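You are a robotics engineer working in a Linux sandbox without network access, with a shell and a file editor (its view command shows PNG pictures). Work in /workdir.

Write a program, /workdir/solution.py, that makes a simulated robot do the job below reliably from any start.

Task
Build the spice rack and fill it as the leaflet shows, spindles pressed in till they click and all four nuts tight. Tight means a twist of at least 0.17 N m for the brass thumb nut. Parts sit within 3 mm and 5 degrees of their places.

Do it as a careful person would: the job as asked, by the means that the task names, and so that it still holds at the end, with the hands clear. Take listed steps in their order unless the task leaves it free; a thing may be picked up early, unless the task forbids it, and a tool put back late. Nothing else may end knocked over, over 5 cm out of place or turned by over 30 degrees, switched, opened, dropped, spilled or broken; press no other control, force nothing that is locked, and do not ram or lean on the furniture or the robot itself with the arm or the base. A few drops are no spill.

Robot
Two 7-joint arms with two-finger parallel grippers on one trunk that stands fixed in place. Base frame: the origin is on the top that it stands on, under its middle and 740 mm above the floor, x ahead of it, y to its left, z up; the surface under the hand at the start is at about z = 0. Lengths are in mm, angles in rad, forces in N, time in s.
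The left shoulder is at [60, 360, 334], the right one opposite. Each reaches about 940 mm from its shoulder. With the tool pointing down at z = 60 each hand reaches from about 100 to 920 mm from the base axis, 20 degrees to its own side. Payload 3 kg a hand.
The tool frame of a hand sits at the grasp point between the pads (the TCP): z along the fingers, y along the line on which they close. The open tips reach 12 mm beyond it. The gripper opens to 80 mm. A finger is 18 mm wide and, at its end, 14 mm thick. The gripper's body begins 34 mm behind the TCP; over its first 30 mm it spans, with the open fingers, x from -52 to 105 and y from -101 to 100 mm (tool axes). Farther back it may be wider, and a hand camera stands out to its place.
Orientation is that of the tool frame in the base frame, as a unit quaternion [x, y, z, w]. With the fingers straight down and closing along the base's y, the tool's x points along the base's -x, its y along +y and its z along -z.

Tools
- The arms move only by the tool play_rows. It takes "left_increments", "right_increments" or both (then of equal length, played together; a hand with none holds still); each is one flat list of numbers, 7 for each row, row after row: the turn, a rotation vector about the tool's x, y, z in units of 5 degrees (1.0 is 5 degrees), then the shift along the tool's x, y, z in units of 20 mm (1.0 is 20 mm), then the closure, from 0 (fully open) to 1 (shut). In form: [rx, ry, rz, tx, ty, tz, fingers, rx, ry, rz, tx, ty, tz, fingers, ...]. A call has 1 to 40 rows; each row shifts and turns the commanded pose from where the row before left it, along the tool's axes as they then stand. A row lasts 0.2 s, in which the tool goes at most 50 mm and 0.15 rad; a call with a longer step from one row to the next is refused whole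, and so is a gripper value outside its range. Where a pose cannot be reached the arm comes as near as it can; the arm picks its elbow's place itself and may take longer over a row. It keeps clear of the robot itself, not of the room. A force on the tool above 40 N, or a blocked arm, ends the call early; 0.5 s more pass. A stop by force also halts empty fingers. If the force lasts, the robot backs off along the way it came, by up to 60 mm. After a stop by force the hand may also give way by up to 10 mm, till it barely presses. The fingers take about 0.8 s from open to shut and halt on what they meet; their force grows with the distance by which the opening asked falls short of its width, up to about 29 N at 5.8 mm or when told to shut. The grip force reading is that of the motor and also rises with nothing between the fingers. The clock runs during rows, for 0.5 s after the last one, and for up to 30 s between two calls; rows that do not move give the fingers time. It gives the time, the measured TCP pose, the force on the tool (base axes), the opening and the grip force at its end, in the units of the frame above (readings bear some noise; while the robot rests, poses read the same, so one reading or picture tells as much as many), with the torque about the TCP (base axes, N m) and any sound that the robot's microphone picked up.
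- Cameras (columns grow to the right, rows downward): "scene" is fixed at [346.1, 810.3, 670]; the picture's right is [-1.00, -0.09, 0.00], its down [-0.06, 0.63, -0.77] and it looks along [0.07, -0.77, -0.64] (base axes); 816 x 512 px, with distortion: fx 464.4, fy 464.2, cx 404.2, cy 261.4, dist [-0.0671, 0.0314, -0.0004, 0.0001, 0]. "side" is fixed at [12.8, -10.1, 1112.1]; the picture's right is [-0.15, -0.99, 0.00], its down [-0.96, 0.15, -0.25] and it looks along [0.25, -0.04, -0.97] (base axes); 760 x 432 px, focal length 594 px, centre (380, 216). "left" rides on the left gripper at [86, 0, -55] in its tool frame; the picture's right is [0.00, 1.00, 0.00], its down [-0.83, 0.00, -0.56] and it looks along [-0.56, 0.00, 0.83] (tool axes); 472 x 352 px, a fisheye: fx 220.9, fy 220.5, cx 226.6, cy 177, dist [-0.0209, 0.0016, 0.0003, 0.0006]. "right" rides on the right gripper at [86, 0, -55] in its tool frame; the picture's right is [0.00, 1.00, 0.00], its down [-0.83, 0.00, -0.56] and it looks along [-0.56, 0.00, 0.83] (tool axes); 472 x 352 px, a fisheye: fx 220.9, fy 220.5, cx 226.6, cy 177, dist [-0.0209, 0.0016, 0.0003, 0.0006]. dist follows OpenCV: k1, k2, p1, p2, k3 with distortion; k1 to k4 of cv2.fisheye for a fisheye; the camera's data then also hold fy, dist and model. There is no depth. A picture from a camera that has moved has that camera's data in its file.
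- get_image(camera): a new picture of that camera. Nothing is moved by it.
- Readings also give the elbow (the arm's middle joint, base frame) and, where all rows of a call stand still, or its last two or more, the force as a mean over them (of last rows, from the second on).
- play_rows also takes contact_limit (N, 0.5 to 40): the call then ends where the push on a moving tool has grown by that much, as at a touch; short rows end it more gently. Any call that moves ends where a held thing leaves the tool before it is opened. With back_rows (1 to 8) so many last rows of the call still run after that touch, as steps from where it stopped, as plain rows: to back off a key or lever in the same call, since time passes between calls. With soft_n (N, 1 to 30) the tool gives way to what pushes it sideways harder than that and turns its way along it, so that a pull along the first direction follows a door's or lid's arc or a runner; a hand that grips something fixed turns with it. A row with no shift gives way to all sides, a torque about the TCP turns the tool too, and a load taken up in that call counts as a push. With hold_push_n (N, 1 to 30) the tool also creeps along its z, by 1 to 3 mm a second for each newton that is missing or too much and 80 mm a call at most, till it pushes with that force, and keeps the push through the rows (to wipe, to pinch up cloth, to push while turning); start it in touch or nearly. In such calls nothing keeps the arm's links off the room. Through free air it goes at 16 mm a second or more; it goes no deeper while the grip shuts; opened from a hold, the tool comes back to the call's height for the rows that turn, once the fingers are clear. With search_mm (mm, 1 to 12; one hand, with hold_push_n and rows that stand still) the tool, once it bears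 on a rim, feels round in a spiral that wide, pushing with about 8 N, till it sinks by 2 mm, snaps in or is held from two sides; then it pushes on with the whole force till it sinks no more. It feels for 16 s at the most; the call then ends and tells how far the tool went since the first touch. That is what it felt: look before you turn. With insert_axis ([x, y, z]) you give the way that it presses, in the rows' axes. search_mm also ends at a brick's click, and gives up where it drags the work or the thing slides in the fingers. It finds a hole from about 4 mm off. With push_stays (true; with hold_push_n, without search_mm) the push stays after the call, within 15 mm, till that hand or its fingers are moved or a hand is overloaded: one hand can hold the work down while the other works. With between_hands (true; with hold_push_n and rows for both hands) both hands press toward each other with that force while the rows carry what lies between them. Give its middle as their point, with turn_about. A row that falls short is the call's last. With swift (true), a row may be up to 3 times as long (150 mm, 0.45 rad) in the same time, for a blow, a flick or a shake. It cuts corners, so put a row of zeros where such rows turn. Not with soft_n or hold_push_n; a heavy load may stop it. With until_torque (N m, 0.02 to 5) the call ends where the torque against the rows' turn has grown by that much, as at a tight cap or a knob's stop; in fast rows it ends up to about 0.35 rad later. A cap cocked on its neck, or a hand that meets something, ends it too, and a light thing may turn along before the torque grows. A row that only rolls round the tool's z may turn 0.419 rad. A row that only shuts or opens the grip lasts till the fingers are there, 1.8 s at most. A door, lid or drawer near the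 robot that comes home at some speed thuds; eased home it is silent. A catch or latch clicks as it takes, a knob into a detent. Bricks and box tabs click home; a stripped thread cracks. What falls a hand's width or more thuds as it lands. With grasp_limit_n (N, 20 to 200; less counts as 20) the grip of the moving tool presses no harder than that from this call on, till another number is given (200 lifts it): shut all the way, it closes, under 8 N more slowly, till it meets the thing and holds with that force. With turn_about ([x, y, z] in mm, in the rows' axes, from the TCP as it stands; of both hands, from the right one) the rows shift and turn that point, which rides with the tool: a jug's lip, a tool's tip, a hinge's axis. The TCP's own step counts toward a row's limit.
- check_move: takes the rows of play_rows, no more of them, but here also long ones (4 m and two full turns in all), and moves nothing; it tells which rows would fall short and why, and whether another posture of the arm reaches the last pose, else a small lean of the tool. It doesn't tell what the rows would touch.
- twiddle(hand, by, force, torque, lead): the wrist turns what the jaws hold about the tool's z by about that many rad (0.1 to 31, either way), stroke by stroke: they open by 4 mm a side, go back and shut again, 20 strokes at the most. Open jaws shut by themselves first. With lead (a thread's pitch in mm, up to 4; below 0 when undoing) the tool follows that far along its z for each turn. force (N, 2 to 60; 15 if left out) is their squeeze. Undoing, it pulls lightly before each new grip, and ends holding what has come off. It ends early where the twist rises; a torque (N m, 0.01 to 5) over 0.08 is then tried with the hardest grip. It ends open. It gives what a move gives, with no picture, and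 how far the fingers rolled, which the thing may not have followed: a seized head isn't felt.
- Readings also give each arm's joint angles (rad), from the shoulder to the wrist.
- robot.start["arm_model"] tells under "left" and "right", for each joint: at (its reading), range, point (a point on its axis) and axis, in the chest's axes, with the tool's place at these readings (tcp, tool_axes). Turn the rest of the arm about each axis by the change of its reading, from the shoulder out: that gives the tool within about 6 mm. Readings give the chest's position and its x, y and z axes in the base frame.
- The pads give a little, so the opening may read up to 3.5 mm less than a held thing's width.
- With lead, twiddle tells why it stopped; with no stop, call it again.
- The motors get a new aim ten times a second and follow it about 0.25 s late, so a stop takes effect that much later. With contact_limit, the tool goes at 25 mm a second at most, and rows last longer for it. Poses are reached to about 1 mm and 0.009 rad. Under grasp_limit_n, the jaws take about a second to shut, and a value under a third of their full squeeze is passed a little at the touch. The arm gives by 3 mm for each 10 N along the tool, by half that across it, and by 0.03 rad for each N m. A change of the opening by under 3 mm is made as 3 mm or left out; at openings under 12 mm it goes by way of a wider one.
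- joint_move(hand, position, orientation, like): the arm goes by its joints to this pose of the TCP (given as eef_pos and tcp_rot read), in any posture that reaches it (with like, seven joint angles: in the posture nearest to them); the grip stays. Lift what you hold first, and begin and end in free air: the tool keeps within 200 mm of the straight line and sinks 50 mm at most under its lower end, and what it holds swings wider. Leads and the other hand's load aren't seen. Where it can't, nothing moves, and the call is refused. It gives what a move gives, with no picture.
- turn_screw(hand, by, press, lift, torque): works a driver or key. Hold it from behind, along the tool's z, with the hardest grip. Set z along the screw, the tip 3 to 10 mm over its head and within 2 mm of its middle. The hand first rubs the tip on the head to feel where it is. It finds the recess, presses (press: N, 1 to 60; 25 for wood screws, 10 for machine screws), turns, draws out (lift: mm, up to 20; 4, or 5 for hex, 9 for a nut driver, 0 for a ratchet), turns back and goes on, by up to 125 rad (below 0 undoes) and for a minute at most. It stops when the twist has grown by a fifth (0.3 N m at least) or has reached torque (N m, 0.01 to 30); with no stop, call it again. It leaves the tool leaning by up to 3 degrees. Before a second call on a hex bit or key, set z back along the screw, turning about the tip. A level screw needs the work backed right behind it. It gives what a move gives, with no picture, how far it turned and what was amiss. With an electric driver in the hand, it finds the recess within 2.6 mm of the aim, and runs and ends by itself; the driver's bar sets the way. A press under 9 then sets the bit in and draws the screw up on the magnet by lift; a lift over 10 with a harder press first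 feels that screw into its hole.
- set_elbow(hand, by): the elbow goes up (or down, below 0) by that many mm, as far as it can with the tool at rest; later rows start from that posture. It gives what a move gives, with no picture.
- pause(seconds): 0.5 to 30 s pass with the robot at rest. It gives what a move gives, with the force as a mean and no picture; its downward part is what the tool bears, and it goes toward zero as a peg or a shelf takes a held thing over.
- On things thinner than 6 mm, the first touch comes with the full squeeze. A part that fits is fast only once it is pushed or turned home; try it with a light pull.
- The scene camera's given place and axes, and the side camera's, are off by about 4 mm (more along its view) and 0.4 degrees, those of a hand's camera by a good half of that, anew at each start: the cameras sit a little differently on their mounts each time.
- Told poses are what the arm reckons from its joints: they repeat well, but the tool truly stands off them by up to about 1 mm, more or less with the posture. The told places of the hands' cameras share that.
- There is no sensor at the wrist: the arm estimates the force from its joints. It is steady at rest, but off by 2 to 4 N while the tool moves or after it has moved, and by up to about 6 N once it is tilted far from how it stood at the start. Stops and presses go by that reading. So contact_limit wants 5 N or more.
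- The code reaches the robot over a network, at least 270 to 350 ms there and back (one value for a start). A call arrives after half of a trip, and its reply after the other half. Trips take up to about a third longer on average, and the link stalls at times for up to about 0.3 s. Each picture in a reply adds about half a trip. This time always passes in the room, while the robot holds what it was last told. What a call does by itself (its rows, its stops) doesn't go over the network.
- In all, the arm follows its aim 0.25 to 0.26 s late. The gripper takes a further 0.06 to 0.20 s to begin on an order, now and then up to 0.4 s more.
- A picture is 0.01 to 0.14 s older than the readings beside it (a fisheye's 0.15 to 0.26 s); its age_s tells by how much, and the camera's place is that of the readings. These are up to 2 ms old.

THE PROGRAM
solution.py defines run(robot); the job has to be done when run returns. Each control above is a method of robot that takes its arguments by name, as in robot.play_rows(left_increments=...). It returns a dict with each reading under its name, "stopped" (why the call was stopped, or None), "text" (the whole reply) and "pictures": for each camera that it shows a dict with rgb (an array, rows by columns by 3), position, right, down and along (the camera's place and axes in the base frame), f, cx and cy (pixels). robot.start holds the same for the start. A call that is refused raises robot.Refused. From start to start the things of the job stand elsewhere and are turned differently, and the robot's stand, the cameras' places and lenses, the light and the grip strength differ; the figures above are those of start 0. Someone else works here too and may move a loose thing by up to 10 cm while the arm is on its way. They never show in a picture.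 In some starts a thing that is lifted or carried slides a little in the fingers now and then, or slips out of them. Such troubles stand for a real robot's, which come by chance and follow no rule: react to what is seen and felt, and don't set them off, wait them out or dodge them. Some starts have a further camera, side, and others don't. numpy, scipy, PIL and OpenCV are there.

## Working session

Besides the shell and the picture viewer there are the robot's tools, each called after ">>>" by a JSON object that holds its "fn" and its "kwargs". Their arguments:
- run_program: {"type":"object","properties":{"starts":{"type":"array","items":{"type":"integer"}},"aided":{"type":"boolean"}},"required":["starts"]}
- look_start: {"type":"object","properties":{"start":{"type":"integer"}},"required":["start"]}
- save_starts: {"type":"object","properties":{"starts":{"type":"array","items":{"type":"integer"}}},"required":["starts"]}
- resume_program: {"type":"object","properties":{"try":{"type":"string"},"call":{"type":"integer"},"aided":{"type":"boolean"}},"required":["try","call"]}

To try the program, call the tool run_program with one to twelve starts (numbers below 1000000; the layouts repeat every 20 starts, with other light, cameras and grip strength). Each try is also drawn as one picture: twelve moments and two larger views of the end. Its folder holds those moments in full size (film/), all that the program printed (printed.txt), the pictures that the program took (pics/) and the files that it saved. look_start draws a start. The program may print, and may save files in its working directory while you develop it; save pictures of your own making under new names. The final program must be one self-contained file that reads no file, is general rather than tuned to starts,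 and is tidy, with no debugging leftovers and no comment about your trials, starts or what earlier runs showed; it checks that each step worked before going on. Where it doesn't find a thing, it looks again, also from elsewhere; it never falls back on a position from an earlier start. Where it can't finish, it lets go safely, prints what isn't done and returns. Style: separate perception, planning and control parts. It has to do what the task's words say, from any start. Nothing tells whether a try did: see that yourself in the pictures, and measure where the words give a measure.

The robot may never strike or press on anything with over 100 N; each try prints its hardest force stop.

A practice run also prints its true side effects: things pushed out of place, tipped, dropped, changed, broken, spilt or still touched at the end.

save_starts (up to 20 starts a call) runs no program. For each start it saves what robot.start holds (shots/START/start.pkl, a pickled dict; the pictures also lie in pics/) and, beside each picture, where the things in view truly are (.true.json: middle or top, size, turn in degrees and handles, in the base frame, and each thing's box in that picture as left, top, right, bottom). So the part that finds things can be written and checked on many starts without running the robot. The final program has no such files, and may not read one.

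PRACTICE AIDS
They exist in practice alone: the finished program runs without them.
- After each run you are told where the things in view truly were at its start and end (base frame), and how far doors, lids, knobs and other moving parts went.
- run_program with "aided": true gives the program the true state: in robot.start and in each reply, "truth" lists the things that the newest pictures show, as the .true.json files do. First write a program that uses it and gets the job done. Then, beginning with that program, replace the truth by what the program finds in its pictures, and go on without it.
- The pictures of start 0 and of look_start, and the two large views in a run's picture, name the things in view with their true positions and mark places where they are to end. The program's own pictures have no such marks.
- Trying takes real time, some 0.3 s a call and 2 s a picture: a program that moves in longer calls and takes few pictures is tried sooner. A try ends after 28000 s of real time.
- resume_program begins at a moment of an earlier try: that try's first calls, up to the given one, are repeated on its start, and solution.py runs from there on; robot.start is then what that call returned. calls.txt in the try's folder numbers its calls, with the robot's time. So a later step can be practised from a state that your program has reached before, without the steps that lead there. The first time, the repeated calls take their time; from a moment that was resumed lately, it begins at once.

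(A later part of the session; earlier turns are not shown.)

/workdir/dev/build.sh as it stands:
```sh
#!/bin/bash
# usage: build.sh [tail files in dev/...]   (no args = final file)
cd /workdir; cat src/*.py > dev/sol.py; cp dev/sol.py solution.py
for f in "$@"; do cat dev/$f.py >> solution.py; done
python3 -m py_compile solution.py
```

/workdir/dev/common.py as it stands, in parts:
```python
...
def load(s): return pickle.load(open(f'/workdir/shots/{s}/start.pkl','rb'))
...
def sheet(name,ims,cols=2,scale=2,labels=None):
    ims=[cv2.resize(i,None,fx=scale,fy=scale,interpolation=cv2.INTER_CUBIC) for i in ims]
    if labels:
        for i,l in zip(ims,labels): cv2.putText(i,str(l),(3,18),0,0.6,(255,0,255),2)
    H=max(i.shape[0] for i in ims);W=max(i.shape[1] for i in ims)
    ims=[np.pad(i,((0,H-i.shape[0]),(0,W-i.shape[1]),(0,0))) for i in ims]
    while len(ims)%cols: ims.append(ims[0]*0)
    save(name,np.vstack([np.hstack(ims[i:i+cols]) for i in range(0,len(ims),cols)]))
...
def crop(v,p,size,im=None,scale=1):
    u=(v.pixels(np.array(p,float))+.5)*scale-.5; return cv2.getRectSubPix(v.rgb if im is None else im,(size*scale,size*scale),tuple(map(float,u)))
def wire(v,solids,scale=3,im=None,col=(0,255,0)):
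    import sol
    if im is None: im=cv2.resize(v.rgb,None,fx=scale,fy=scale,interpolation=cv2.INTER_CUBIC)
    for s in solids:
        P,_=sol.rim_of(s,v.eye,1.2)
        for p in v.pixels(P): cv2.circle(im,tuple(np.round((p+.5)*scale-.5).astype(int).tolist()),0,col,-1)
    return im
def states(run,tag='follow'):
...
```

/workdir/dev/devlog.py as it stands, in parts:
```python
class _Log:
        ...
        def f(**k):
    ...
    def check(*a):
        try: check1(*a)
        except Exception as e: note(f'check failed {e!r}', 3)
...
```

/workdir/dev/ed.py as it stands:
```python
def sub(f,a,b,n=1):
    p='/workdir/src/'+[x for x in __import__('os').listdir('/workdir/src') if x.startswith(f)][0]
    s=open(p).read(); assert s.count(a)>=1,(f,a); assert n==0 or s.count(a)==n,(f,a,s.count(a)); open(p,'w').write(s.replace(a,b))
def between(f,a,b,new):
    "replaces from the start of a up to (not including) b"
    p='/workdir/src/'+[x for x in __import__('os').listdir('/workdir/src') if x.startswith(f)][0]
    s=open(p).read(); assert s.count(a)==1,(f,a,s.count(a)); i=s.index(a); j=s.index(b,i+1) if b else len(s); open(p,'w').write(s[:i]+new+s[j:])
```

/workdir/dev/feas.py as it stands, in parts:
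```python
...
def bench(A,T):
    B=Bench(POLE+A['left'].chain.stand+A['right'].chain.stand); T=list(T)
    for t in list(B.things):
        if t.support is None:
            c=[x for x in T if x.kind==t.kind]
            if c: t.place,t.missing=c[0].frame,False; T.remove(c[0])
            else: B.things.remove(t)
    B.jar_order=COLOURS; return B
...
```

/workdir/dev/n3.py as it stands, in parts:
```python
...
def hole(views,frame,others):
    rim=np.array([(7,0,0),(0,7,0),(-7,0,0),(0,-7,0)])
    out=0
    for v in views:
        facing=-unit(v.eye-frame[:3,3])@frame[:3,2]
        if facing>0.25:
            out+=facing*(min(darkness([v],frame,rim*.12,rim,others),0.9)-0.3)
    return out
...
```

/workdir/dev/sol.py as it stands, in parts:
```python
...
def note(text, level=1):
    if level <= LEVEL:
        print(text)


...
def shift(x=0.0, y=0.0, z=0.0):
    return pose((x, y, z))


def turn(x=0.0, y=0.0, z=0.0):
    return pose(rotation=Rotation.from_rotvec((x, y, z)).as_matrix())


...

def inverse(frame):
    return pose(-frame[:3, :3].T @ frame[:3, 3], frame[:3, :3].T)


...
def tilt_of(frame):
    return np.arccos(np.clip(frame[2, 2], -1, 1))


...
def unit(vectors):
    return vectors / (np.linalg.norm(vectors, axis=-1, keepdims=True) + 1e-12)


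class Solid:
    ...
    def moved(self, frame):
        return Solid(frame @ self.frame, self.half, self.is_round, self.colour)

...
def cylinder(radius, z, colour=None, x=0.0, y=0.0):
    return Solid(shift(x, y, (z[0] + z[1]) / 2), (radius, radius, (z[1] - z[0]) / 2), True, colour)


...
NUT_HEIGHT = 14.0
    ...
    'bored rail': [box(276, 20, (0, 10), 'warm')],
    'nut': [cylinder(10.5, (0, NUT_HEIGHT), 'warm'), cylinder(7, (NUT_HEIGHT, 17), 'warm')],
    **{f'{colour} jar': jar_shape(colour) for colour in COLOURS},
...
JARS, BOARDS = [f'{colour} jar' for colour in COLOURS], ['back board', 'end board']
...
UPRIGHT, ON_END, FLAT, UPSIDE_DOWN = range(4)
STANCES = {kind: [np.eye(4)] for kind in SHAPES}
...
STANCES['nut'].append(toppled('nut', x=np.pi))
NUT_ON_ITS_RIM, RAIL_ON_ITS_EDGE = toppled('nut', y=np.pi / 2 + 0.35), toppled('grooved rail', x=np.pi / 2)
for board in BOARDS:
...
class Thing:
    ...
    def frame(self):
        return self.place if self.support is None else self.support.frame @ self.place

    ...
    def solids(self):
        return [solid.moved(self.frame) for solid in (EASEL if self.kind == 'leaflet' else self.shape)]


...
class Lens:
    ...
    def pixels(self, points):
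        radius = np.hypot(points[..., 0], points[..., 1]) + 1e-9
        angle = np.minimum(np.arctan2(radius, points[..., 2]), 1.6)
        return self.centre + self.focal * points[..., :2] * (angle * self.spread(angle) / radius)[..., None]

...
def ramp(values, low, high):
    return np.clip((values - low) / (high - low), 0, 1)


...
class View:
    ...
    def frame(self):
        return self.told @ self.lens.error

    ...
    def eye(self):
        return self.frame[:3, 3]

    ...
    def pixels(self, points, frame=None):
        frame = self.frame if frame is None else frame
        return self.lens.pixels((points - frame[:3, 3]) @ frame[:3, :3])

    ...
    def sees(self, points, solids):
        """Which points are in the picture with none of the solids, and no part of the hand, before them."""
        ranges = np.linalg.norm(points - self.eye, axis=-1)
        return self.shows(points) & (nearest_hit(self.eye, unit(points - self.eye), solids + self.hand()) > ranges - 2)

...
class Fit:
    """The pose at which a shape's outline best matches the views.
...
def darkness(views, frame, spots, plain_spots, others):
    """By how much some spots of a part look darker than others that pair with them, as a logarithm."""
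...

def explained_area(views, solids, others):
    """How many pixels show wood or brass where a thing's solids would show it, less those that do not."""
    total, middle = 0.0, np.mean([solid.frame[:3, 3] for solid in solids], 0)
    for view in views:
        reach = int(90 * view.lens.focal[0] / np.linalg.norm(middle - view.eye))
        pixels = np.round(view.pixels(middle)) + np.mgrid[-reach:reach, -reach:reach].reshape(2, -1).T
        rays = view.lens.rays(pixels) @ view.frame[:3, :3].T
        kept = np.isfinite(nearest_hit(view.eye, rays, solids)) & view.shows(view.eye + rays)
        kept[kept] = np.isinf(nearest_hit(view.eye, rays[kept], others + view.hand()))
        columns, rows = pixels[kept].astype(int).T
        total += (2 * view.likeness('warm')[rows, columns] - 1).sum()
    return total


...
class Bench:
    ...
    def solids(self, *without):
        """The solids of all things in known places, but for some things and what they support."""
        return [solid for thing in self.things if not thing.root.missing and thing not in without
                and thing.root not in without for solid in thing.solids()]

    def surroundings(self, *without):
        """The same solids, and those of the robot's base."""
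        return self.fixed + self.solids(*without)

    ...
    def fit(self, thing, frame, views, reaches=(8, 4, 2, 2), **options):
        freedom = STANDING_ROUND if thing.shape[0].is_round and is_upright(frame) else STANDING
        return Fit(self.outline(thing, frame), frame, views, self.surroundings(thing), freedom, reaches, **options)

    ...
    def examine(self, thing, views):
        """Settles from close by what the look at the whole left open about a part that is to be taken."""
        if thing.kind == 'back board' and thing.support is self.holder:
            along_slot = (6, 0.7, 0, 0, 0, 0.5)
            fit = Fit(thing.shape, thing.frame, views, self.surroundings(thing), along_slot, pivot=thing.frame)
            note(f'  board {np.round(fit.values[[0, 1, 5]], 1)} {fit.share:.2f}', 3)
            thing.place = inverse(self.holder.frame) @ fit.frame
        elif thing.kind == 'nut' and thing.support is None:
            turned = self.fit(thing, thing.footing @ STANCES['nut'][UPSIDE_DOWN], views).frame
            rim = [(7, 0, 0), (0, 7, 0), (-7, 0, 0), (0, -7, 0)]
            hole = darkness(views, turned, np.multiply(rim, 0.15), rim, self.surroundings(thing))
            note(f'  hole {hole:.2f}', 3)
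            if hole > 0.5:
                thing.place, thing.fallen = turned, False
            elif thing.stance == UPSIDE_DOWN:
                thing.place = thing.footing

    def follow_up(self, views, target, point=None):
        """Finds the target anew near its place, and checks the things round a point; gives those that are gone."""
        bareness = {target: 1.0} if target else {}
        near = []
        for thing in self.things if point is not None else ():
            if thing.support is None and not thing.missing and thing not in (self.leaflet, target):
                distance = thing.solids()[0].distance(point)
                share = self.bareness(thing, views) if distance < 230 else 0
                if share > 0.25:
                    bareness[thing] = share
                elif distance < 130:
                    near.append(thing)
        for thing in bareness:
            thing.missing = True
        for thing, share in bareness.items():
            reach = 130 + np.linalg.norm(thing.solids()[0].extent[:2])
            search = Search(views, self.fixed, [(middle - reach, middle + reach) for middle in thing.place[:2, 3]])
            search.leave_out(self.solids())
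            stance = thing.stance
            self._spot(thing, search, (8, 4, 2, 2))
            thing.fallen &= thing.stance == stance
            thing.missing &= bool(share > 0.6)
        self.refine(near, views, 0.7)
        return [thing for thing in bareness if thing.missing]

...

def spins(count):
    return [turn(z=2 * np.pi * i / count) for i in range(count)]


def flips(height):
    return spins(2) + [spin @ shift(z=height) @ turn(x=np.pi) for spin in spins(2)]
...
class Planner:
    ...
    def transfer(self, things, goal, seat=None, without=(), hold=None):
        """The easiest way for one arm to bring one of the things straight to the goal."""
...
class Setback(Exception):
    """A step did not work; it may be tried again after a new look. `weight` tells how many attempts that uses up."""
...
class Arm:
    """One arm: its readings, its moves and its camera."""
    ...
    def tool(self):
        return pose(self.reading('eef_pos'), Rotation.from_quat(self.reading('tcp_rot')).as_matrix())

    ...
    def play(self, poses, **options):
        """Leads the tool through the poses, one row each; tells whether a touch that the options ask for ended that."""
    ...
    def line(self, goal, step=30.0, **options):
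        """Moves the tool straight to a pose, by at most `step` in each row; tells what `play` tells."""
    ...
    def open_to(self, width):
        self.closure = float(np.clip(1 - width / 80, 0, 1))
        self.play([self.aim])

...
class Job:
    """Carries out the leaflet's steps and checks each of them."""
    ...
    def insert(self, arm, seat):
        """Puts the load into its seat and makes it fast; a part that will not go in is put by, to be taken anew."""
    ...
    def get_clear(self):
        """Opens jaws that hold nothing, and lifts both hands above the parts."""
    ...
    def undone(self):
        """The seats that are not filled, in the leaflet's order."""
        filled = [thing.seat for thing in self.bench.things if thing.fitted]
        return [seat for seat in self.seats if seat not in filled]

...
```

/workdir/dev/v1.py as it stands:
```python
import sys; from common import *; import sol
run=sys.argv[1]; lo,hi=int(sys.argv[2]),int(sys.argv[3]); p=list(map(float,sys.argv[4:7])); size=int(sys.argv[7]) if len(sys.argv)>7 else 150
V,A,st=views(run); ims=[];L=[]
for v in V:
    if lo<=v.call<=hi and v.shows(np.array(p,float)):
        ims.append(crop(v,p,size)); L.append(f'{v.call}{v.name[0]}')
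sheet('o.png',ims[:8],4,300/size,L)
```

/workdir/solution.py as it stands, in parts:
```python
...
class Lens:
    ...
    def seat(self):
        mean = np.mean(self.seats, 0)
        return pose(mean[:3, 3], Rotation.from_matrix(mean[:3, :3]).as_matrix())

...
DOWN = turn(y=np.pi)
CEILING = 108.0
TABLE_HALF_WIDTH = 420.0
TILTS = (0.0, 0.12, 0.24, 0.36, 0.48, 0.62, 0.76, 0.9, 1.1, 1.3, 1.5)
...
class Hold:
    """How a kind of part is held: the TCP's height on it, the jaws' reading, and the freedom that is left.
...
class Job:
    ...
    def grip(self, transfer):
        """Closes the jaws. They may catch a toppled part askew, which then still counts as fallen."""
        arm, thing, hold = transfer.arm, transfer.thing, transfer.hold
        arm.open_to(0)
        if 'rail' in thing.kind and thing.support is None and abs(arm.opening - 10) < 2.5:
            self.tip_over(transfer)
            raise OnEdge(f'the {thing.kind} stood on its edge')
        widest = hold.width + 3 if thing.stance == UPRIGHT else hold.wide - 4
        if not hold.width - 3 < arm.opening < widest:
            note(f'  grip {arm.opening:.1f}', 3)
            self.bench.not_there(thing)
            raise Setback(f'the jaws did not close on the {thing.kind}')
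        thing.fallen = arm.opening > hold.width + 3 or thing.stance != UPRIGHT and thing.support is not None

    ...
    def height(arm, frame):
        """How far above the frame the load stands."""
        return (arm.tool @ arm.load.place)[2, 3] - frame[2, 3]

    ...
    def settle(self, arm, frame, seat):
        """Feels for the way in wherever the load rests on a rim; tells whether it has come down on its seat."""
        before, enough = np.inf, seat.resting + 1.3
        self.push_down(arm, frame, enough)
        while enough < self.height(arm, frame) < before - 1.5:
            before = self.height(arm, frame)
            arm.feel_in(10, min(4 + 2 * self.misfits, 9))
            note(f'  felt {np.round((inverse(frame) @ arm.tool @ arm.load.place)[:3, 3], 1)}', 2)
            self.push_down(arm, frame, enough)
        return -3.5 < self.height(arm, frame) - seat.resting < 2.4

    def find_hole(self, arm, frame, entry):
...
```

View /workdir/dev/o.png

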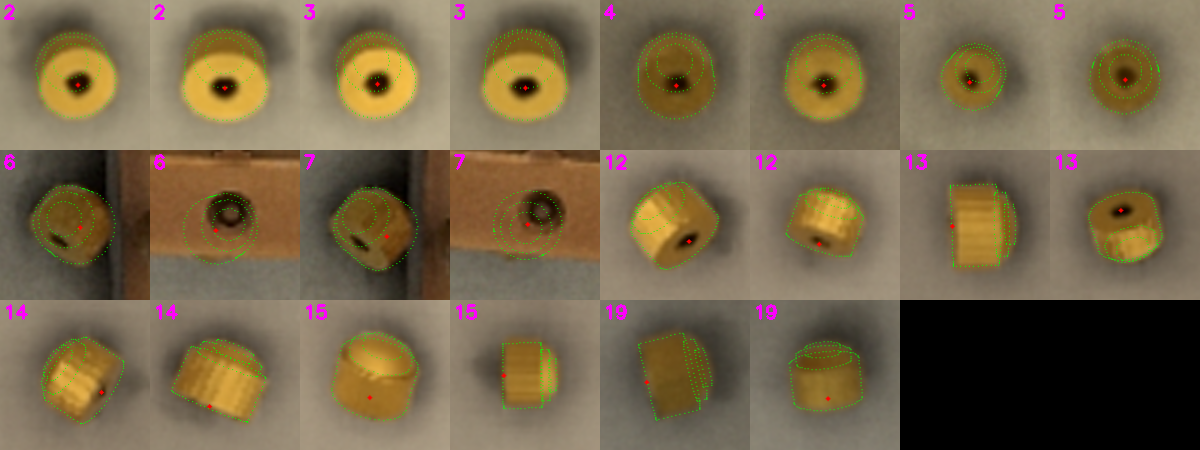

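```bash
cd /workdir; grep -n "NUT_HEIGHT" src/*.py | cut -c1-140; cat > /tmp/e4.py <<'E'
import sys; sys.path.insert(0,'/workdir/dev')
from ed import *
sub('f_','''def spins(count):
    return [turn(z=2 * np.pi * i / count) for i in range(count)]


''','')
sub('a_','''def inverse(frame):''','''def spins(count):
    return [turn(z=2 * np.pi * i / count) for i in range(count)]


def inverse(frame):''')
sub('b_',"""    'nut': [cylinder(10.5, (0, NUT_HEIGHT), 'warm'), cylinder(7, (NUT_HEIGHT, 17), 'warm')],""",
"""    'nut': [cylinder(10.5, (0, 12), 'warm'), cylinder(8.3, (12, 14.5), 'warm'), cylinder(5.2, (14.5, 16.5), 'warm')],""")
sub('b_','''NUT_ON_ITS_RIM, RAIL_ON_ITS_EDGE =''','''NUT_ON_ITS_SIDE = [shift(z=10.5) @ turn(y=tilt) @ shift(z=-8) for tilt in (np.pi / 2, 2.1)]
NUT_ON_ITS_RIM, RAIL_ON_ITS_EDGE =''')
between('c2','''            turned = self.fit(thing, thing.footing @ STANCES['nut'][UPSIDE_DOWN], views).frame''','''    def follow_up''','''            thing.place = self.nut_pose(thing, views)

    def nut_pose(self, nut, views):
        """Of all the ways in which a nut can rest, the one that best explains its outline and its hole."""
        footing, others = nut.footing, self.surroundings(nut)
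        rests = [np.eye(4), nut.place, STANCES['nut'][UPSIDE_DOWN]]
        rests[1:2] = [spin @ rest for spin in spins(12) for rest in NUT_ON_ITS_SIDE]
        fits = [Fit(nut.shape, footing @ rest, views, others, (15, 15, 0, 0, 0, 40), (4, 4, 2, 2), footing)
                for rest in rests]
        areas = np.array([explained_area(views, [s.moved(fit.frame) for s in nut.shape], others) for fit in fits])
        merits = 3 * areas / max(areas.max(), 100) + [fit.share + hole_shown(views, fit.frame, others) for fit in fits]
        merits[0] += 0.3 if nut.stance == UPRIGHT and not nut.fallen else 0.02
        self.merits = merits
        note(f'  nut pose {merits.argmax()} {merits[0] - merits[1:].max():.2f}', 3)
        return fits[merits.argmax()].frame

''')
sub('c2','''def explained_area(''','''def hole_shown(views, frame, others):
    """Above nothing if the views that face the foot of a nut at the frame show a hole there, below if they do not."""
    rim = np.array([(7, 0, 0), (0, 7, 0), (-7, 0, 0), (0, -7, 0)])
    facings = [ramp(unit(frame[:3, 3] - view.eye) @ frame[:3, 2], 0.25, 0.7) * view.sees(frame[None, :3, 3], others)[0]
               for view in views]
    return sum(facing * (min(darkness([view], frame, 0.12 * rim, rim, others), 0.9) - 0.35)
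               for facing, view in zip(facings, views))


def explained_area(''')
E
python3 /tmp/e4.py; dev/build.sh; cd dev; cat > n2.py <<'E'
import sys,pickle; from common import *; import sol
from sol import *
D=pickle.load(open('/tmp/nuts.pkl','rb')); ims=[];L=[]
for i,(run,call,B,vs,t) in enumerate(D):
    t.fallen=True; B.follow_up(vs,t); B.examine(t,vs)
    for v in vs:
        im=wire(v,t.solids(),3); 
        cv2.circle(im,tuple(np.round((v.pixels(t.frame[:3,3])+.5)*3-.5).astype(int).tolist()),2,(255,0,0),-1)
        ims.append(crop(v,t.solids()[0].frame[:3,3],44,im,3)); L.append(f'{i} t{np.degrees(tilt_of(t.frame)):.0f}')
sheet('o.png',ims,10,1,L)
E
OMP_NUM_THREADS=1 python3 n2.py
```

```text
src/b_parts.py:10:NUT_HEIGHT = 14.0
src/b_parts.py:31:    'nut': [cylinder(10.5, (0, NUT_HEIGHT), 'warm'), cylinder(7, (NUT_HEIGHT, 17), 'warm')],
src/f_grasps.py:83:    'nut': Hold(NUT_HEIGHT, 20.6, spins(24), {0: 0}, 0.9,
src/h_job.py:378:            note(f'  nut {angle:.1f} {np.round(arm.tool[:3, 3] - (*middle, nut.frame[2, 3] + NUT_HEIGHT), 1)}', 3)
src/h_job.py:380:            arm.line(shift(*across, nut.frame[2, 3] + NUT_HEIGHT - arm.tool[2, 3]) @ arm.aim)
```

View /workdir/dev/o.png

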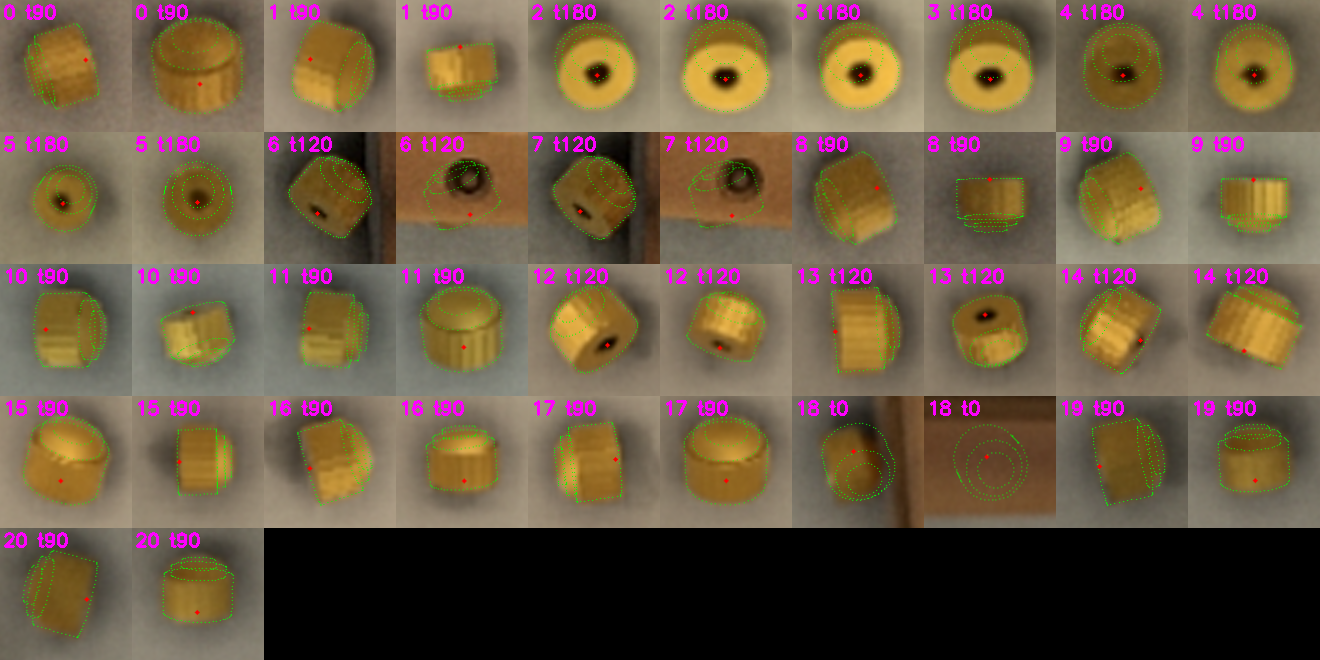

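```bash
cd /workdir/dev; cat > n5.py <<'E'
import sys,pickle,glob; from common import *; import sol
from sol import *
out=[]
for run in sys.argv[1:]:
    run=run.split('/')[-1]
    for call,B,vs,t,A in states(run):
        if t is None or t.kind!='nut' or t.support: continue
        was=t.stance,t.fallen
        B.follow_up(vs,t); p=t.frame.copy(); s=t.stance; f=B.fit(t,t.frame,vs,(2,2))
        fl=t.fallen
        B.examine(t,vs); m=B.merits.copy(); m[0]-=0.3 if s==0 and not fl else .02
        print(run,call,was,s,t.stance,'margin %.2f'%(m[0]-m[1:].max()),'share %.2f n%d'%(f.share,f.count),'d',np.round(t.frame[:2,3]-p[:2,3],1),flush=True)
E
(OMP_NUM_THREADS=1 python3 n5.py ../runs/045_* > /tmp/a.txt 2>&1 & OMP_NUM_THREADS=1 python3 n5.py ../runs/046_* > /tmp/b.txt 2>&1; wait); cat /tmp/a.txt /tmp/b.txt | wc -l; cat /tmp/a.txt /tmp/b.txt | sort -k8 -g | head -24;  cat /tmp/a.txt /tmp/b.txt | sort -k8 -g | tail -3
```

```text
137
045_start179 546 (2, False) 2 1 margin -1.43 share 0.58 n106 d [5.9 5.3]
045_start179 554 (2, False) 2 1 margin -1.32 share 0.59 n115 d [-2.  -2.4]
045_start179 606 (1, False) 1 1 margin -1.24 share 0.97 n114 d [-0. -0.]
045_start179 541 (1, True) 1 1 margin -0.99 share 0.79 n103 d [9.6 4.3]
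045_start179 594 (2, True) 3 1 margin -0.85 share 0.61 n85 d [6.6 2.4]
045_start179 600 (2, True) 1 1 margin -0.69 share 0.85 n103 d [-0.  -0.1]
045_start167 146 (0, True) 0 0 margin 0.08 share 1.00 n46 d [ 0. -0.]
046_start191 435 (0, False) 0 0 margin 0.16 share 1.00 n61 d [ 0. -0.]
045_start182 432 (0, False) 0 0 margin 0.20 share 1.00 n60 d [-0. -0.]
045_start179 711 (0, False) 0 0 margin 0.24 share 1.00 n40 d [-0.  0.]
046_start186 390 (0, False) 0 0 margin 0.26 share 1.00 n39 d [-0. -0.]
045_start167 373 (0, True) 0 0 margin 0.33 share 1.00 n42 d [0. 0.]
045_start170 363 (0, False) 0 0 margin 0.35 share 0.90 n87 d [-0. -0.]
045_start182 468 (0, True) 0 0 margin 0.39 share 1.00 n79 d [-0. -0.]
045_start176 412 (0, False) 0 0 margin 0.40 share 1.00 n70 d [-0. -0.]
045_start173 325 (0, True) 0 0 margin 0.44 share 1.00 n79 d [-0. -0.]
046_start185 374 (0, False) 0 0 margin 0.46 share 1.00 n74 d [0. 0.]
046_start203 413 (0, True) 0 0 margin 0.46 share 0.76 n68 d [-0. -0.]
046_start201 348 (0, False) 0 0 margin 0.50 share 1.00 n73 d [-0. -0.]
045_start176 332 (0, False) 0 0 margin 0.54 share 0.71 n73 d [0. 0.]
046_start181 326 (0, False) 0 0 margin 0.54 share 1.00 n71 d [ 0. -0.]
045_start182 495 (0, False) 0 0 margin 0.56 share 0.95 n82 d [-0.  0.]
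046_start178 444 (0, False) 0 0 margin 0.56 share 1.00 n82 d [0. 0.]
045_start170 395 (0, False) 0 0 margin 0.60 share 0.99 n85 d [ 0. -0.]
046_start186 416 (0, False) 0 0 margin 1.05 share 0.99 n82 d [0.1 0. ]
046_start200 353 (0, False) 0 0 margin 1.05 share 1.00 n83 d [ 0. -0.]
046_start204 297 (0, False) 0 0 margin 1.08 share 1.00 n82 d [-0. -0.]
```

```bash
cd /workdir; cat > /tmp/e5.py <<'E'
import sys; sys.path.insert(0,'/workdir/dev')
from ed import *
sub('b_','''NUT_ON_ITS_SIDE = [shift(z=10.5) @ turn(y=tilt) @ shift(z=-8) for tilt in (np.pi / 2, 2.1)]
''','''NUT_RESTS = [np.eye(4), STANCES['nut'][UPSIDE_DOWN]]
NUT_RESTS += [spin @ shift(z=10.5) @ turn(y=tilt) @ shift(z=-8) for spin in spins(12) for tilt in (np.pi / 2, 2.1)]
''')
between('c2','''        rests = [np.eye(4), nut.place''','''    def follow_up''','''        fits = [Fit(nut.shape, frame, views, others, (15, 15, 0, 0, 0, 40), (4, 4, 2, 2), footing)
                for frame in [nut.frame, *(footing @ rest for rest in NUT_RESTS)]]
        areas = np.array([explained_area(views, [s.moved(fit.frame) for s in nut.shape], others) for fit in fits])
        merits = 3 * areas / max(areas.max(), 100) + [fit.share + hole_shown(views, fit.frame, others) for fit in fits]
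        merits[0] += 0.08
        note(f'  nut pose {merits.argmax()} tilt {tilt_of(fits[merits.argmax()].frame):.1f} {merits[1] - merits[2:].max():.2f}', 3)
        return fits[merits.argmax()].frame

''')
sub('b_','NUT_HEIGHT = 14.0\n','')
sub('f_','''CEILING = 108.0
''','''CEILING, NUT_GRASP_HEIGHT = 108.0, 14.0
''')
sub('f_','Hold(NUT_HEIGHT,','Hold(NUT_GRASP_HEIGHT,')
sub('h_','NUT_HEIGHT','NUT_GRASP_HEIGHT',2)
sub('h_','''        before, enough = np.inf, seat.resting + 1.3
        self.push_down''','''        first, before, enough = self.height(arm, frame), np.inf, seat.resting + 1.3
        self.push_down''')
sub('h_','''        return -3.5 < self.height(arm, frame) - seat.resting < 2.4
''','''        slid_off_stud = seat.kind == 'nut' and first - self.height(arm, frame) > seat.entry - 2.5
        return -3.5 < self.height(arm, frame) - seat.resting < 2.4 and not slid_off_stud
''')
sub('h_','''            note(f'  grip {arm.opening:.1f}', 3)
''','''            note(f'  grip {arm.opening:.1f}', 3)
            thing.fallen |= arm.opening < hold.width
''')
E
python3 /tmp/e5.py; dev/build.sh; cd dev; OMP_NUM_THREADS=1 python3 n2.py; cd ..;  dev/build.sh devlog resume; echo "_resume('046_start203', 443, 1)" >> solution.py
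```

```text
(no output)
```

View /workdir/dev/o.png

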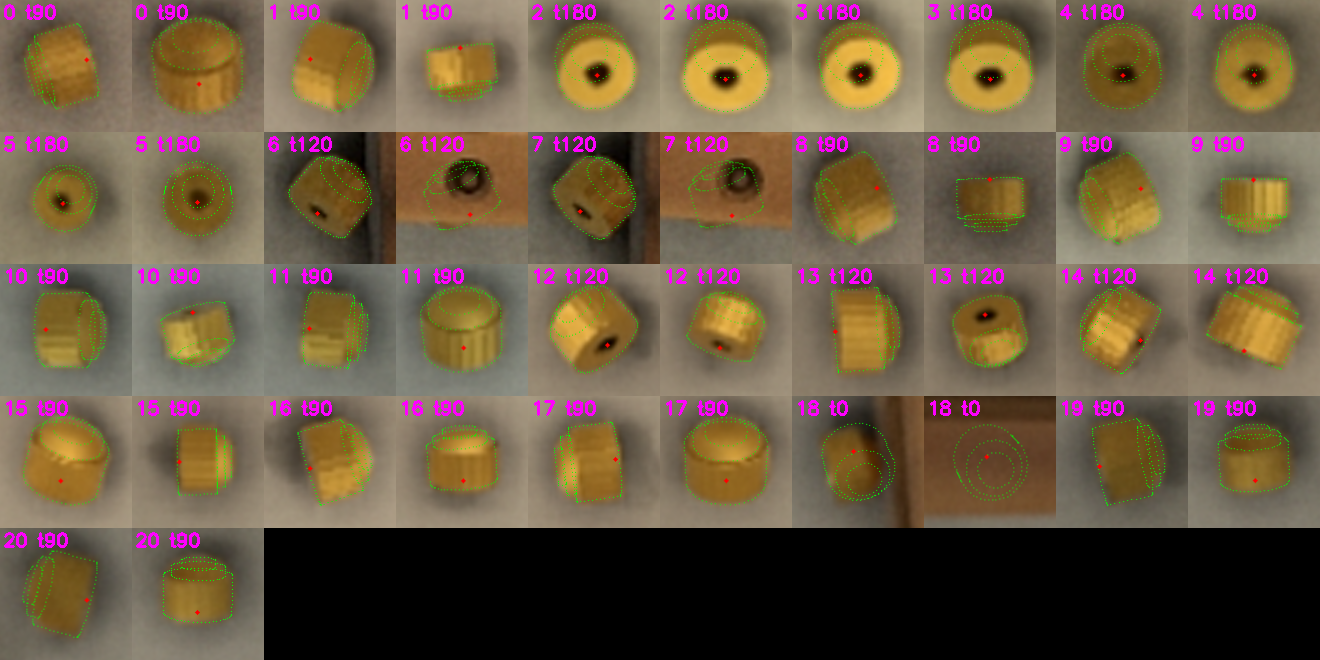

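>>> {"fn": "resume_program", "kwargs": {"try": "046_start203", "call": 443}}

```text
start 203: the program ran to its end; ended at 1835 s after 98 calls; force stops 0; side effects: none; picture: runs/048_start203/film.png
truly, at the start (base frame, mm): rack shelf board middle [365.0, -299.0, 45.0], turned 172.0 degrees; end board middle [428.0, -149.0, 25.0], turned 153.0 degrees; end board middle [216.0, -172.0, 25.0], turned 70.0 degrees; bored rail middle [282.0, 204.0, 5.0], turned 1.0 degrees; grooved rail middle [335.0, 351.0, 5.0], turned 36.0 degrees; back board middle [257.0, -522.0, 46.0], turned -12.0 degrees; paprika jar middle [234.0, -676.0, 46.0], turned -51.0 degrees; turmeric jar middle [415.0, 47.0, 46.0], turned -130.0 degrees; oregano jar middle [511.0, -554.0, 46.0], turned 21.0 degrees; pepper jar middle [60.0, -222.0, 46.0], turned -139.0 degrees; gallery spindle middle [218.0, -465.0, 40.0], turned -102.0 degrees; gallery spindle middle [267.0, -475.0, 40.0], turned -102.0 degrees; gallery spindle middle [316.0, -485.0, 40.0], turned -102.0 degrees; brass thumb nut middle [445.0, -51.0, 9.0], turned 140.0 degrees; brass thumb nut middle [332.0, -39.0, 9.0], turned 120.0 degrees; brass thumb nut middle [179.0, 35.0, 9.0], turned -169.0 degrees
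truly, at the end (base frame, mm): rack shelf board middle [297.0, 19.0, 45.0], turned 94.0 degrees; end board middle [304.0, -108.0, 43.0], turned 94.0 degrees; end board middle [288.0, 146.0, 43.0], turned -86.0 degrees; bored rail middle [334.0, 21.0, 73.0], turned 94.0 degrees; grooved rail middle [259.0, 17.0, 73.0], turned -86.0 degrees; back board middle [259.0, 17.0, 42.0], turned -86.0 degrees; paprika jar middle [234.0, -676.0, 46.0], turned -51.0 degrees; turmeric jar middle [415.0, 47.0, 46.0], turned -130.0 degrees; oregano jar middle [511.0, -554.0, 46.0], turned 21.0 degrees; pepper jar middle [60.0, -222.0, 46.0], turned -139.0 degrees; gallery spindle middle [331.0, 77.0, 42.0], turned 48.0 degrees; brass thumb nut middle [343.0, -105.0, 86.0], turned 43.0 degrees; brass thumb nut middle [251.0, 144.0, 86.0], turned 116.0 degrees; brass thumb nut middle [327.0, 148.0, 86.0], turned -94.0 degrees; brass thumb nut middle [267.0, -110.0, 86.0], turned 136.0 degrees
Not done: red jar, yellow jar, green jar, black jar
calls 98 sim 1835 real 403 cpu 115
```

```bash
cd /workdir; grep -v "spot" runs/048_start203/notes.txt | cut -c1-150 | head -40; dev/build.sh devlog resume; echo "_resume('046_start180', 199, 1)" >> solution.py
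```

```text
[0 0s] slide nut by left [  11. -119.] cost 2.4
[8 1439s]   areas [(0, 179, 379), (0, 179, 378), (1, -149, 295), (2, 174, 363), (2, -172, 371), (3, 89, 370), (3, 179, 366), (2, 179, 362)]
[8 1439s]   nut pose 15 tilt 1.6 -0.20
[8 1439s] SETBACK the way down is not as planned
[8 1439s] nut by left cost 7.4 stance 1 tilt 0.7>0.7 x 6 to [ 426. -194.]
[13 1454s]   nut pose 0 tilt 1.6 -0.46
[15 1461s] SETBACK the fingers met something above the nut
[16 1463s] nut by left cost 8.1 stance 1 tilt 0.7>0.7 x 6 to [ 426. -194.]
[22 1479s]   areas [(0, 7, 867), (0, 7, 866), (1, -21, 768), (1, 9, 972), (2, 16, 876), (2, 9, 915), (3, -82, 912), (3, 7, 915), (1, 7, 960)]
[22 1479s]   nut pose 0 tilt 1.6 -0.61
[25 1487s]   grip 19.9 miss [ 0.  -0.1 -0.3]
[34 1503s]   load z -1.3 pitch -0.0 0.85>0.89 n54
[37 1512s]   down [ 0.3 -0.4 -0.1]
[39 1515s] nut by left cost 7.5 stance 1 tilt 0.7>0.9 x -6
[49 1562s]   nut pose 0 tilt 1.6 -0.69
[52 1572s]   grip 19.9 miss [ 0.5 -0.   0.2]
[61 1588s]   load z -1.2 pitch -0.0 0.92>1.00 n26
[64 1596s]   down [ 0.2 -0.1 10.4]
[65 1598s]   pressed [-0.2 -0.2 10.1]
[66 1615s]     play_rows: the left tool went since the first touch: [1.7, -0.7, -6.1]
[66 1615s]   felt [-0.1 -2.3  3.9]
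[68 1618s] nut by right cost 0.1 stance 0 tilt 0.0>0.0 x 0
[82 1705s]     twiddle: fingers rolled: 16.005 | strokes: 6
[82 1705s]   nut 16.0 [-0.6 -3.1 -0.4]
[84 1767s]     twiddle: fingers rolled: 16.005 | strokes: 6
[84 1767s]   nut 16.0 [ 1.5 -3.4  2.3]
[86 1803s]     twiddle: fingers rolled: 5.69 | strokes: 4 | stopped: torque
[86 1803s]   nut 5.7 [ 0.3 -1.5 -0.3]
[88 1816s]     twiddle: fingers rolled: 0.035 | strokes: 2 | stopped: torque
```

>>> {"fn": "resume_program", "kwargs": {"try": "046_start180", "call": 191}}

```text
start 180: the program ran to its end; ended at 610 s after 33 calls; force stops 0; side effects: none; picture: runs/049_start180/film.png
truly, at the start (base frame, mm): rack shelf board middle [252.0, -32.0, 45.0], turned -9.0 degrees; end board middle [245.0, 220.0, 25.0], turned 98.0 degrees; end board middle [356.0, -181.0, 25.0], turned -16.0 degrees; bored rail middle [462.0, 411.0, 5.0], turned -168.0 degrees; grooved rail middle [365.0, 300.0, 5.0], turned 14.0 degrees; back board middle [288.0, -383.0, 46.0], turned 13.0 degrees; paprika jar middle [472.0, -439.0, 46.0], turned -28.0 degrees; turmeric jar middle [189.0, 154.0, 46.0], turned 121.0 degrees; oregano jar middle [384.0, -507.0, 46.0], turned 46.0 degrees; pepper jar middle [411.0, -283.0, 46.0], turned -167.0 degrees; gallery spindle middle [228.0, -348.0, 40.0], turned -77.0 degrees; gallery spindle middle [277.0, -336.0, 40.0], turned -77.0 degrees; gallery spindle middle [325.0, -325.0, 40.0], turned -77.0 degrees; brass thumb nut middle [365.0, 77.0, 9.0], turned 70.0 degrees; brass thumb nut middle [433.0, 57.0, 9.0], turned -80.0 degrees; brass thumb nut middle [195.0, 93.0, 9.0], turned 92.0 degrees
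truly, at the end (base frame, mm): rack shelf board middle [261.0, -40.0, 45.0], turned -99.0 degrees; end board middle [245.0, 220.0, 25.0], turned 98.0 degrees; end board middle [356.0, -181.0, 25.0], turned -16.0 degrees; bored rail middle [462.0, 411.0, 5.0], turned -168.0 degrees; grooved rail middle [365.0, 300.0, 5.0], turned 14.0 degrees; back board middle [299.0, -46.0, 42.0], turned 81.0 degrees; paprika jar middle [472.0, -439.0, 46.0], turned -28.0 degrees; turmeric jar middle [189.0, 154.0, 46.0], turned 121.0 degrees; oregano jar middle [384.0, -507.0, 46.0], turned 46.0 degrees; pepper jar middle [411.0, -283.0, 46.0], turned -167.0 degrees; gallery spindle middle [228.0, -348.0, 40.0], turned -73.0 degrees; gallery spindle middle [223.0, -34.0, 42.0], turned -113.0 degrees; gallery spindle middle [232.0, 21.0, 42.0], turned -83.0 degrees; brass thumb nut middle [365.0, 77.0, 9.0], turned 70.0 degrees; brass thumb nut middle [433.0, 57.0, 9.0], turned -80.0 degrees; brass thumb nut middle [195.0, 93.0, 9.0], turned 92.0 degrees
Stopped early: the left arm finds no way.
Not done: spindle, end board, end board, grooved rail, bored rail, nut, nut, nut, nut, red jar, yellow jar, green jar, black jar
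calls 33 sim 609 real 373 cpu 325
```

```bash
cd /workdir; grep -v "spot" runs/049_start180/notes.txt | cut -c1-170 | head -40
```

```text
[0 0s] slide spindle by left [56. 22.] cost 5.7
[9 449s]   areas [(1, -122, 417), (2, -121, 430)]
[9 449s] SETBACK the way down is not as planned
[9 449s] SETBACK no hand gets the spindle to its place
[9 449s] SETBACK no hand gets the spindle to its place
[9 449s] SETBACK no hand gets the spindle to its place
[9 449s] spindle by left cost 8.9 stance 2 tilt 0.1>0.1 x -8 to [464. 116.]
[10 449s] REFUSED joint_move it found no way there; nothing moved
[14 488s] REFUSED joint_move it found no way there; nothing moved
[15 491s]     play_rows: left hand out of reach, approached as far as the arm can: row 6 (row 6: the arm would meet the robot's body; short by 7.0 mm and 0.0 rad)
[16 493s] SETBACK a pose was out of reach of the left arm
[16 493s] spindle by left cost 9.7 stance 2 tilt 0.1>0.1 x -8 to [464. 116.]
[17 493s] REFUSED joint_move it found no way there; nothing moved
[20 526s] REFUSED joint_move it found no way there; nothing moved
[21 531s]     play_rows: left hand out of reach, approached as far as the arm can: row 20 (row 20: the arm would meet the robot's body; short by 13.0 mm and 0.017 rad)
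[22 533s] SETBACK a pose was out of reach of the left arm
[22 533s] spindle by left cost 9.8 stance 2 tilt 0.1>0.1 x -8 to [464. 116.]
[23 564s] SETBACK the left arm finds no way
[23 564s] spindle by left cost 10.2 stance 2 tilt 0.1>0.1 x -8 to [464. 116.]
[23 564s] SETBACK the left arm finds no way
[23 564s] Traceback (most recent call last):
  File "solution.py", line 2737, in run
    job.work()
    ~~~~~~~~^^
  File "solution.py", line 2840, in work
    if self.undone(): self.do_step(self.undone()[0])
                      ~~~~~~~~~~~~^^^^^^^^^^^^^^^^^^
  File "solution.py", line 2710, in do_step
    self.persist(lambda: self.fill(seat))
    ~~~~~~~~~~~~^^^^^^^^^^^^^^^^^^^^^^^^^
  File "solution.py", line 2606, in persist
    if step():
       ~~~~^^
  File "solution.py", line 2710, in <lambda>
    self.persist(lambda: self.fill(seat))
                         ~~~~~~~~~^^^^^^
  File "solution.py", line 2700, in fill
    self.carry_out(transfer)
    ~~~~~~~~~~~~~~^^^^^^^^^^
  File "solution.py", line 2591, in carry_out
```

```bash
cd /workdir; cat > dev/stress.py <<'E'


_take, _swing0, _rng, _left = Job.take, Arm._swing, None, {}
CHANCE = {'back board': .3, 'spindle': .25, 'end board': .25, 'nut': .4, 'grooved rail': .15, 'bored rail': .15, **{j: .25 for j in JARS}}
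def _drop(arm):
    kind, sign = arm.load.kind, _rng.choice([-1, 1])
    with suppress(Setback):
        tilt = turn(x=sign * _rng.uniform(0, .15)) if kind in BOARDS else turn(y=sign * _rng.uniform(0, .08 if 'rail' in kind else .35))
        arm.line(arm.aim @ tilt)
    note(f'INJECT {kind} at {np.round(arm.tool[:3, 3])}', 2)
    arm.open_to(80); arm.play([arm.aim] * 3); arm.open_to(0)
    raise Setback('stopped: injected drop')
def take(self, transfer):
    global _rng
    _rng = _rng or np.random.default_rng(int(self.arms[0].robot.start['pictures']['left']['rgb'].astype(int).sum()))
    thing, arm = transfer.thing, transfer.arm
    first = not getattr(thing, 'tested', False) and thing.kind != 'shelf'
    _left[arm.name] = None
    _take(self, transfer)
    thing.tested = True
    if first and _rng.uniform() < CHANCE.get(thing.kind, 0):
        if _rng.uniform() < .3: _drop(arm)
        _left[arm.name] = _rng.choice([0, 0, 1])
def _swing(arm, posture):
    if arm.load and _left.get(arm.name) is not None:
        _left[arm.name] -= 1
        if _left[arm.name] < 0:
            _left[arm.name] = None
            _swing0(arm, arm.posture + _rng.uniform(.05, .7) * (posture - arm.posture)); _drop(arm)
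    _swing0(arm, posture)
Job.take, Arm._swing = take, _swing
_do_step = Job.do_step
def do_step(self, seat):
    try: _do_step(self, seat)
    except Setback as e:
        note(f'GAVE UP {seat.kind}: {e}', 0); self.seats.remove(seat)
        for arm in self.arms:
            self.get_clear()
            if arm.load: arm.open_to(70); arm.load = None
        for t in list(self.bench.things):
            if t.missing or t.stance != UPRIGHT: self.bench.things.remove(t)
        if seat.kind in ('back board', 'end board', 'grooved rail', 'bored rail'): self.seats = [s for s in self.seats if s.kind in JARS or s not in self.undone()]
Job.do_step = do_step
E
cat dev/devlog.py | head -60; dev/build.sh devlog stress
cp -r src bak/src_050
```

```text
class _Log:
    def __init__(s, robot):
        import time, pickle, glob
        s._r = robot; s.start = robot.start; s.Refused = robot.Refused; s.items = []; s.t0 = time.time(); s.n = 0; s.old = []; s.lines = []
        replay = globals().get('REPLAY')
        if replay:
            s.start, items = pickle.load(open(glob.glob(f'/workdir/runs/{replay[0]}/log.pkl')[0], 'rb')); s.old = items[:replay[1]]
        s.quiet = bool(s.old); s.out = open('notes.txt', 'w'); s.keep = open('log.stream', 'wb'); pickle.dump(s.start, s.keep)
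    def __getattr__(s, name):
        import pickle
        def f(**k):
            s.n += 1
            try: r = getattr(s._r, name)(**k)
            except s._r.Refused as e:
                pickle.dump((name, k, str(e)), s.keep); note(f'REFUSED {name} {str(e)[:150]}', 3); raise
            pickle.dump((name, k, r if name == 'get_image' else {a: b for a, b in r.items() if a != 'pictures'}), s.keep); s.keep.flush()
            s.time = r.get('time') or s.time
            if name == 'get_image': s.truth = r.get('truth') or []
            extra = [l for l in r['text'].split('\n') if l and not l.startswith(('time', 'left_', 'right_', 'chest', 'left joints', 'right joints', 'taken', 'truth', 'stops so far'))]
            if r.get('stopped') and r['stopped'] not in ' '.join(extra): extra.append('stopped: ' + r['stopped'])
            extra = [e for e in extra if 'by as much as was asked' not in e]
            if extra: note(f'    {name}: ' + ' | '.join(extra).replace('the twist at the wrist rose to the torque asked for','torque').replace('the commanded pose now lies on the row\'s line, as far along as the tool got','')[:400], 3)
            return r
        return f


_run = run
def run(robot):
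    import time, pickle
    global note
    log = _Log(robot); log.time = 0
    def note(text, level=1):
        log.out.write(f'[{log.n} {log.time or 0:.0f}s] {text}\n'); log.out.flush()
        if level <= LEVEL: print(f'[{log.n}] {text}'[:110])
    states = open('states.stream', 'wb'); follow = Bench.follow_up; stock = Bench.take_stock
    def keep(self, tag, views, target=None):
        pickle.dump((log.n, tag, len(views), self.things.index(target) if target else None, [(t.kind, t.place, t.support and t.support.kind, t.missing, t.fitted, t.fallen) for t in self.things],
                     [(v.lens.error, [(s.frame, s.half, s.is_round, s.colour) for s in v.load]) for v in views]), states); states.flush()
    def follow_up(self, views, target, point=None): keep(self, 'follow', views, target); r = follow(self, views, target, point); target and check(target, target.frame, np.eye(4)); return r
    def take_stock(self, views, w): stock(self, views, w); keep(self, 'stock', views)
    Bench.follow_up, Bench.take_stock = follow_up, take_stock
    NAMES = {'rack shelf board': 'shelf', 'gallery spindle': 'spindle', 'brass thumb nut': 'nut', 'paprika jar': 'red jar', 'turmeric jar': 'yellow jar', 'oregano jar': 'green jar', 'pepper jar': 'black jar'}
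    def check(*a):
        try: check1(*a)
        except Exception as e: note(f'check failed {e!r}', 3)
    def check1(thing, frame, axes):
        kind = thing.kind
        if kind == 'holder': kind, frame = 'back board', frame @ shift(z=16)
        T = [t for t in log.truth if NAMES.get(t['name'], t['name']) == kind]
        if T:
            mid = (frame @ shift(z=T[0]['size'][2] / 2))[:3, 3]; t = min(T, key=lambda t: np.linalg.norm(mid - t['centre']))
            d = (t['yaw'] + 90 * (kind == 'end board') - np.degrees(yaw_of(frame)) + 90) % 180 - 90
            if np.linalg.norm(mid - t['centre']) < 60: note(f'  TRUE {"held " if axes[2, 2] < 0.9 else ""}{kind} {np.round((t["centre"] - mid) @ axes[:3, :3], 1)} tilt {t["tilt"]}' + ('' if SHAPES[kind][0].is_round else f' yaw {d:.1f}'), 3)
    measure = Job.measure_load
    def measure_load(self, arm, views):
        check(arm.load, arm.tool @ arm.load.place, on_table(0, 0, np.arctan2(-arm.tool[0, 1], arm.tool[1, 1])) @ DOWN)
        pickle.dump((log.n, 'load', len(views), arm.load.kind, arm.load.place), states)
        return measure(self, arm, views)
```

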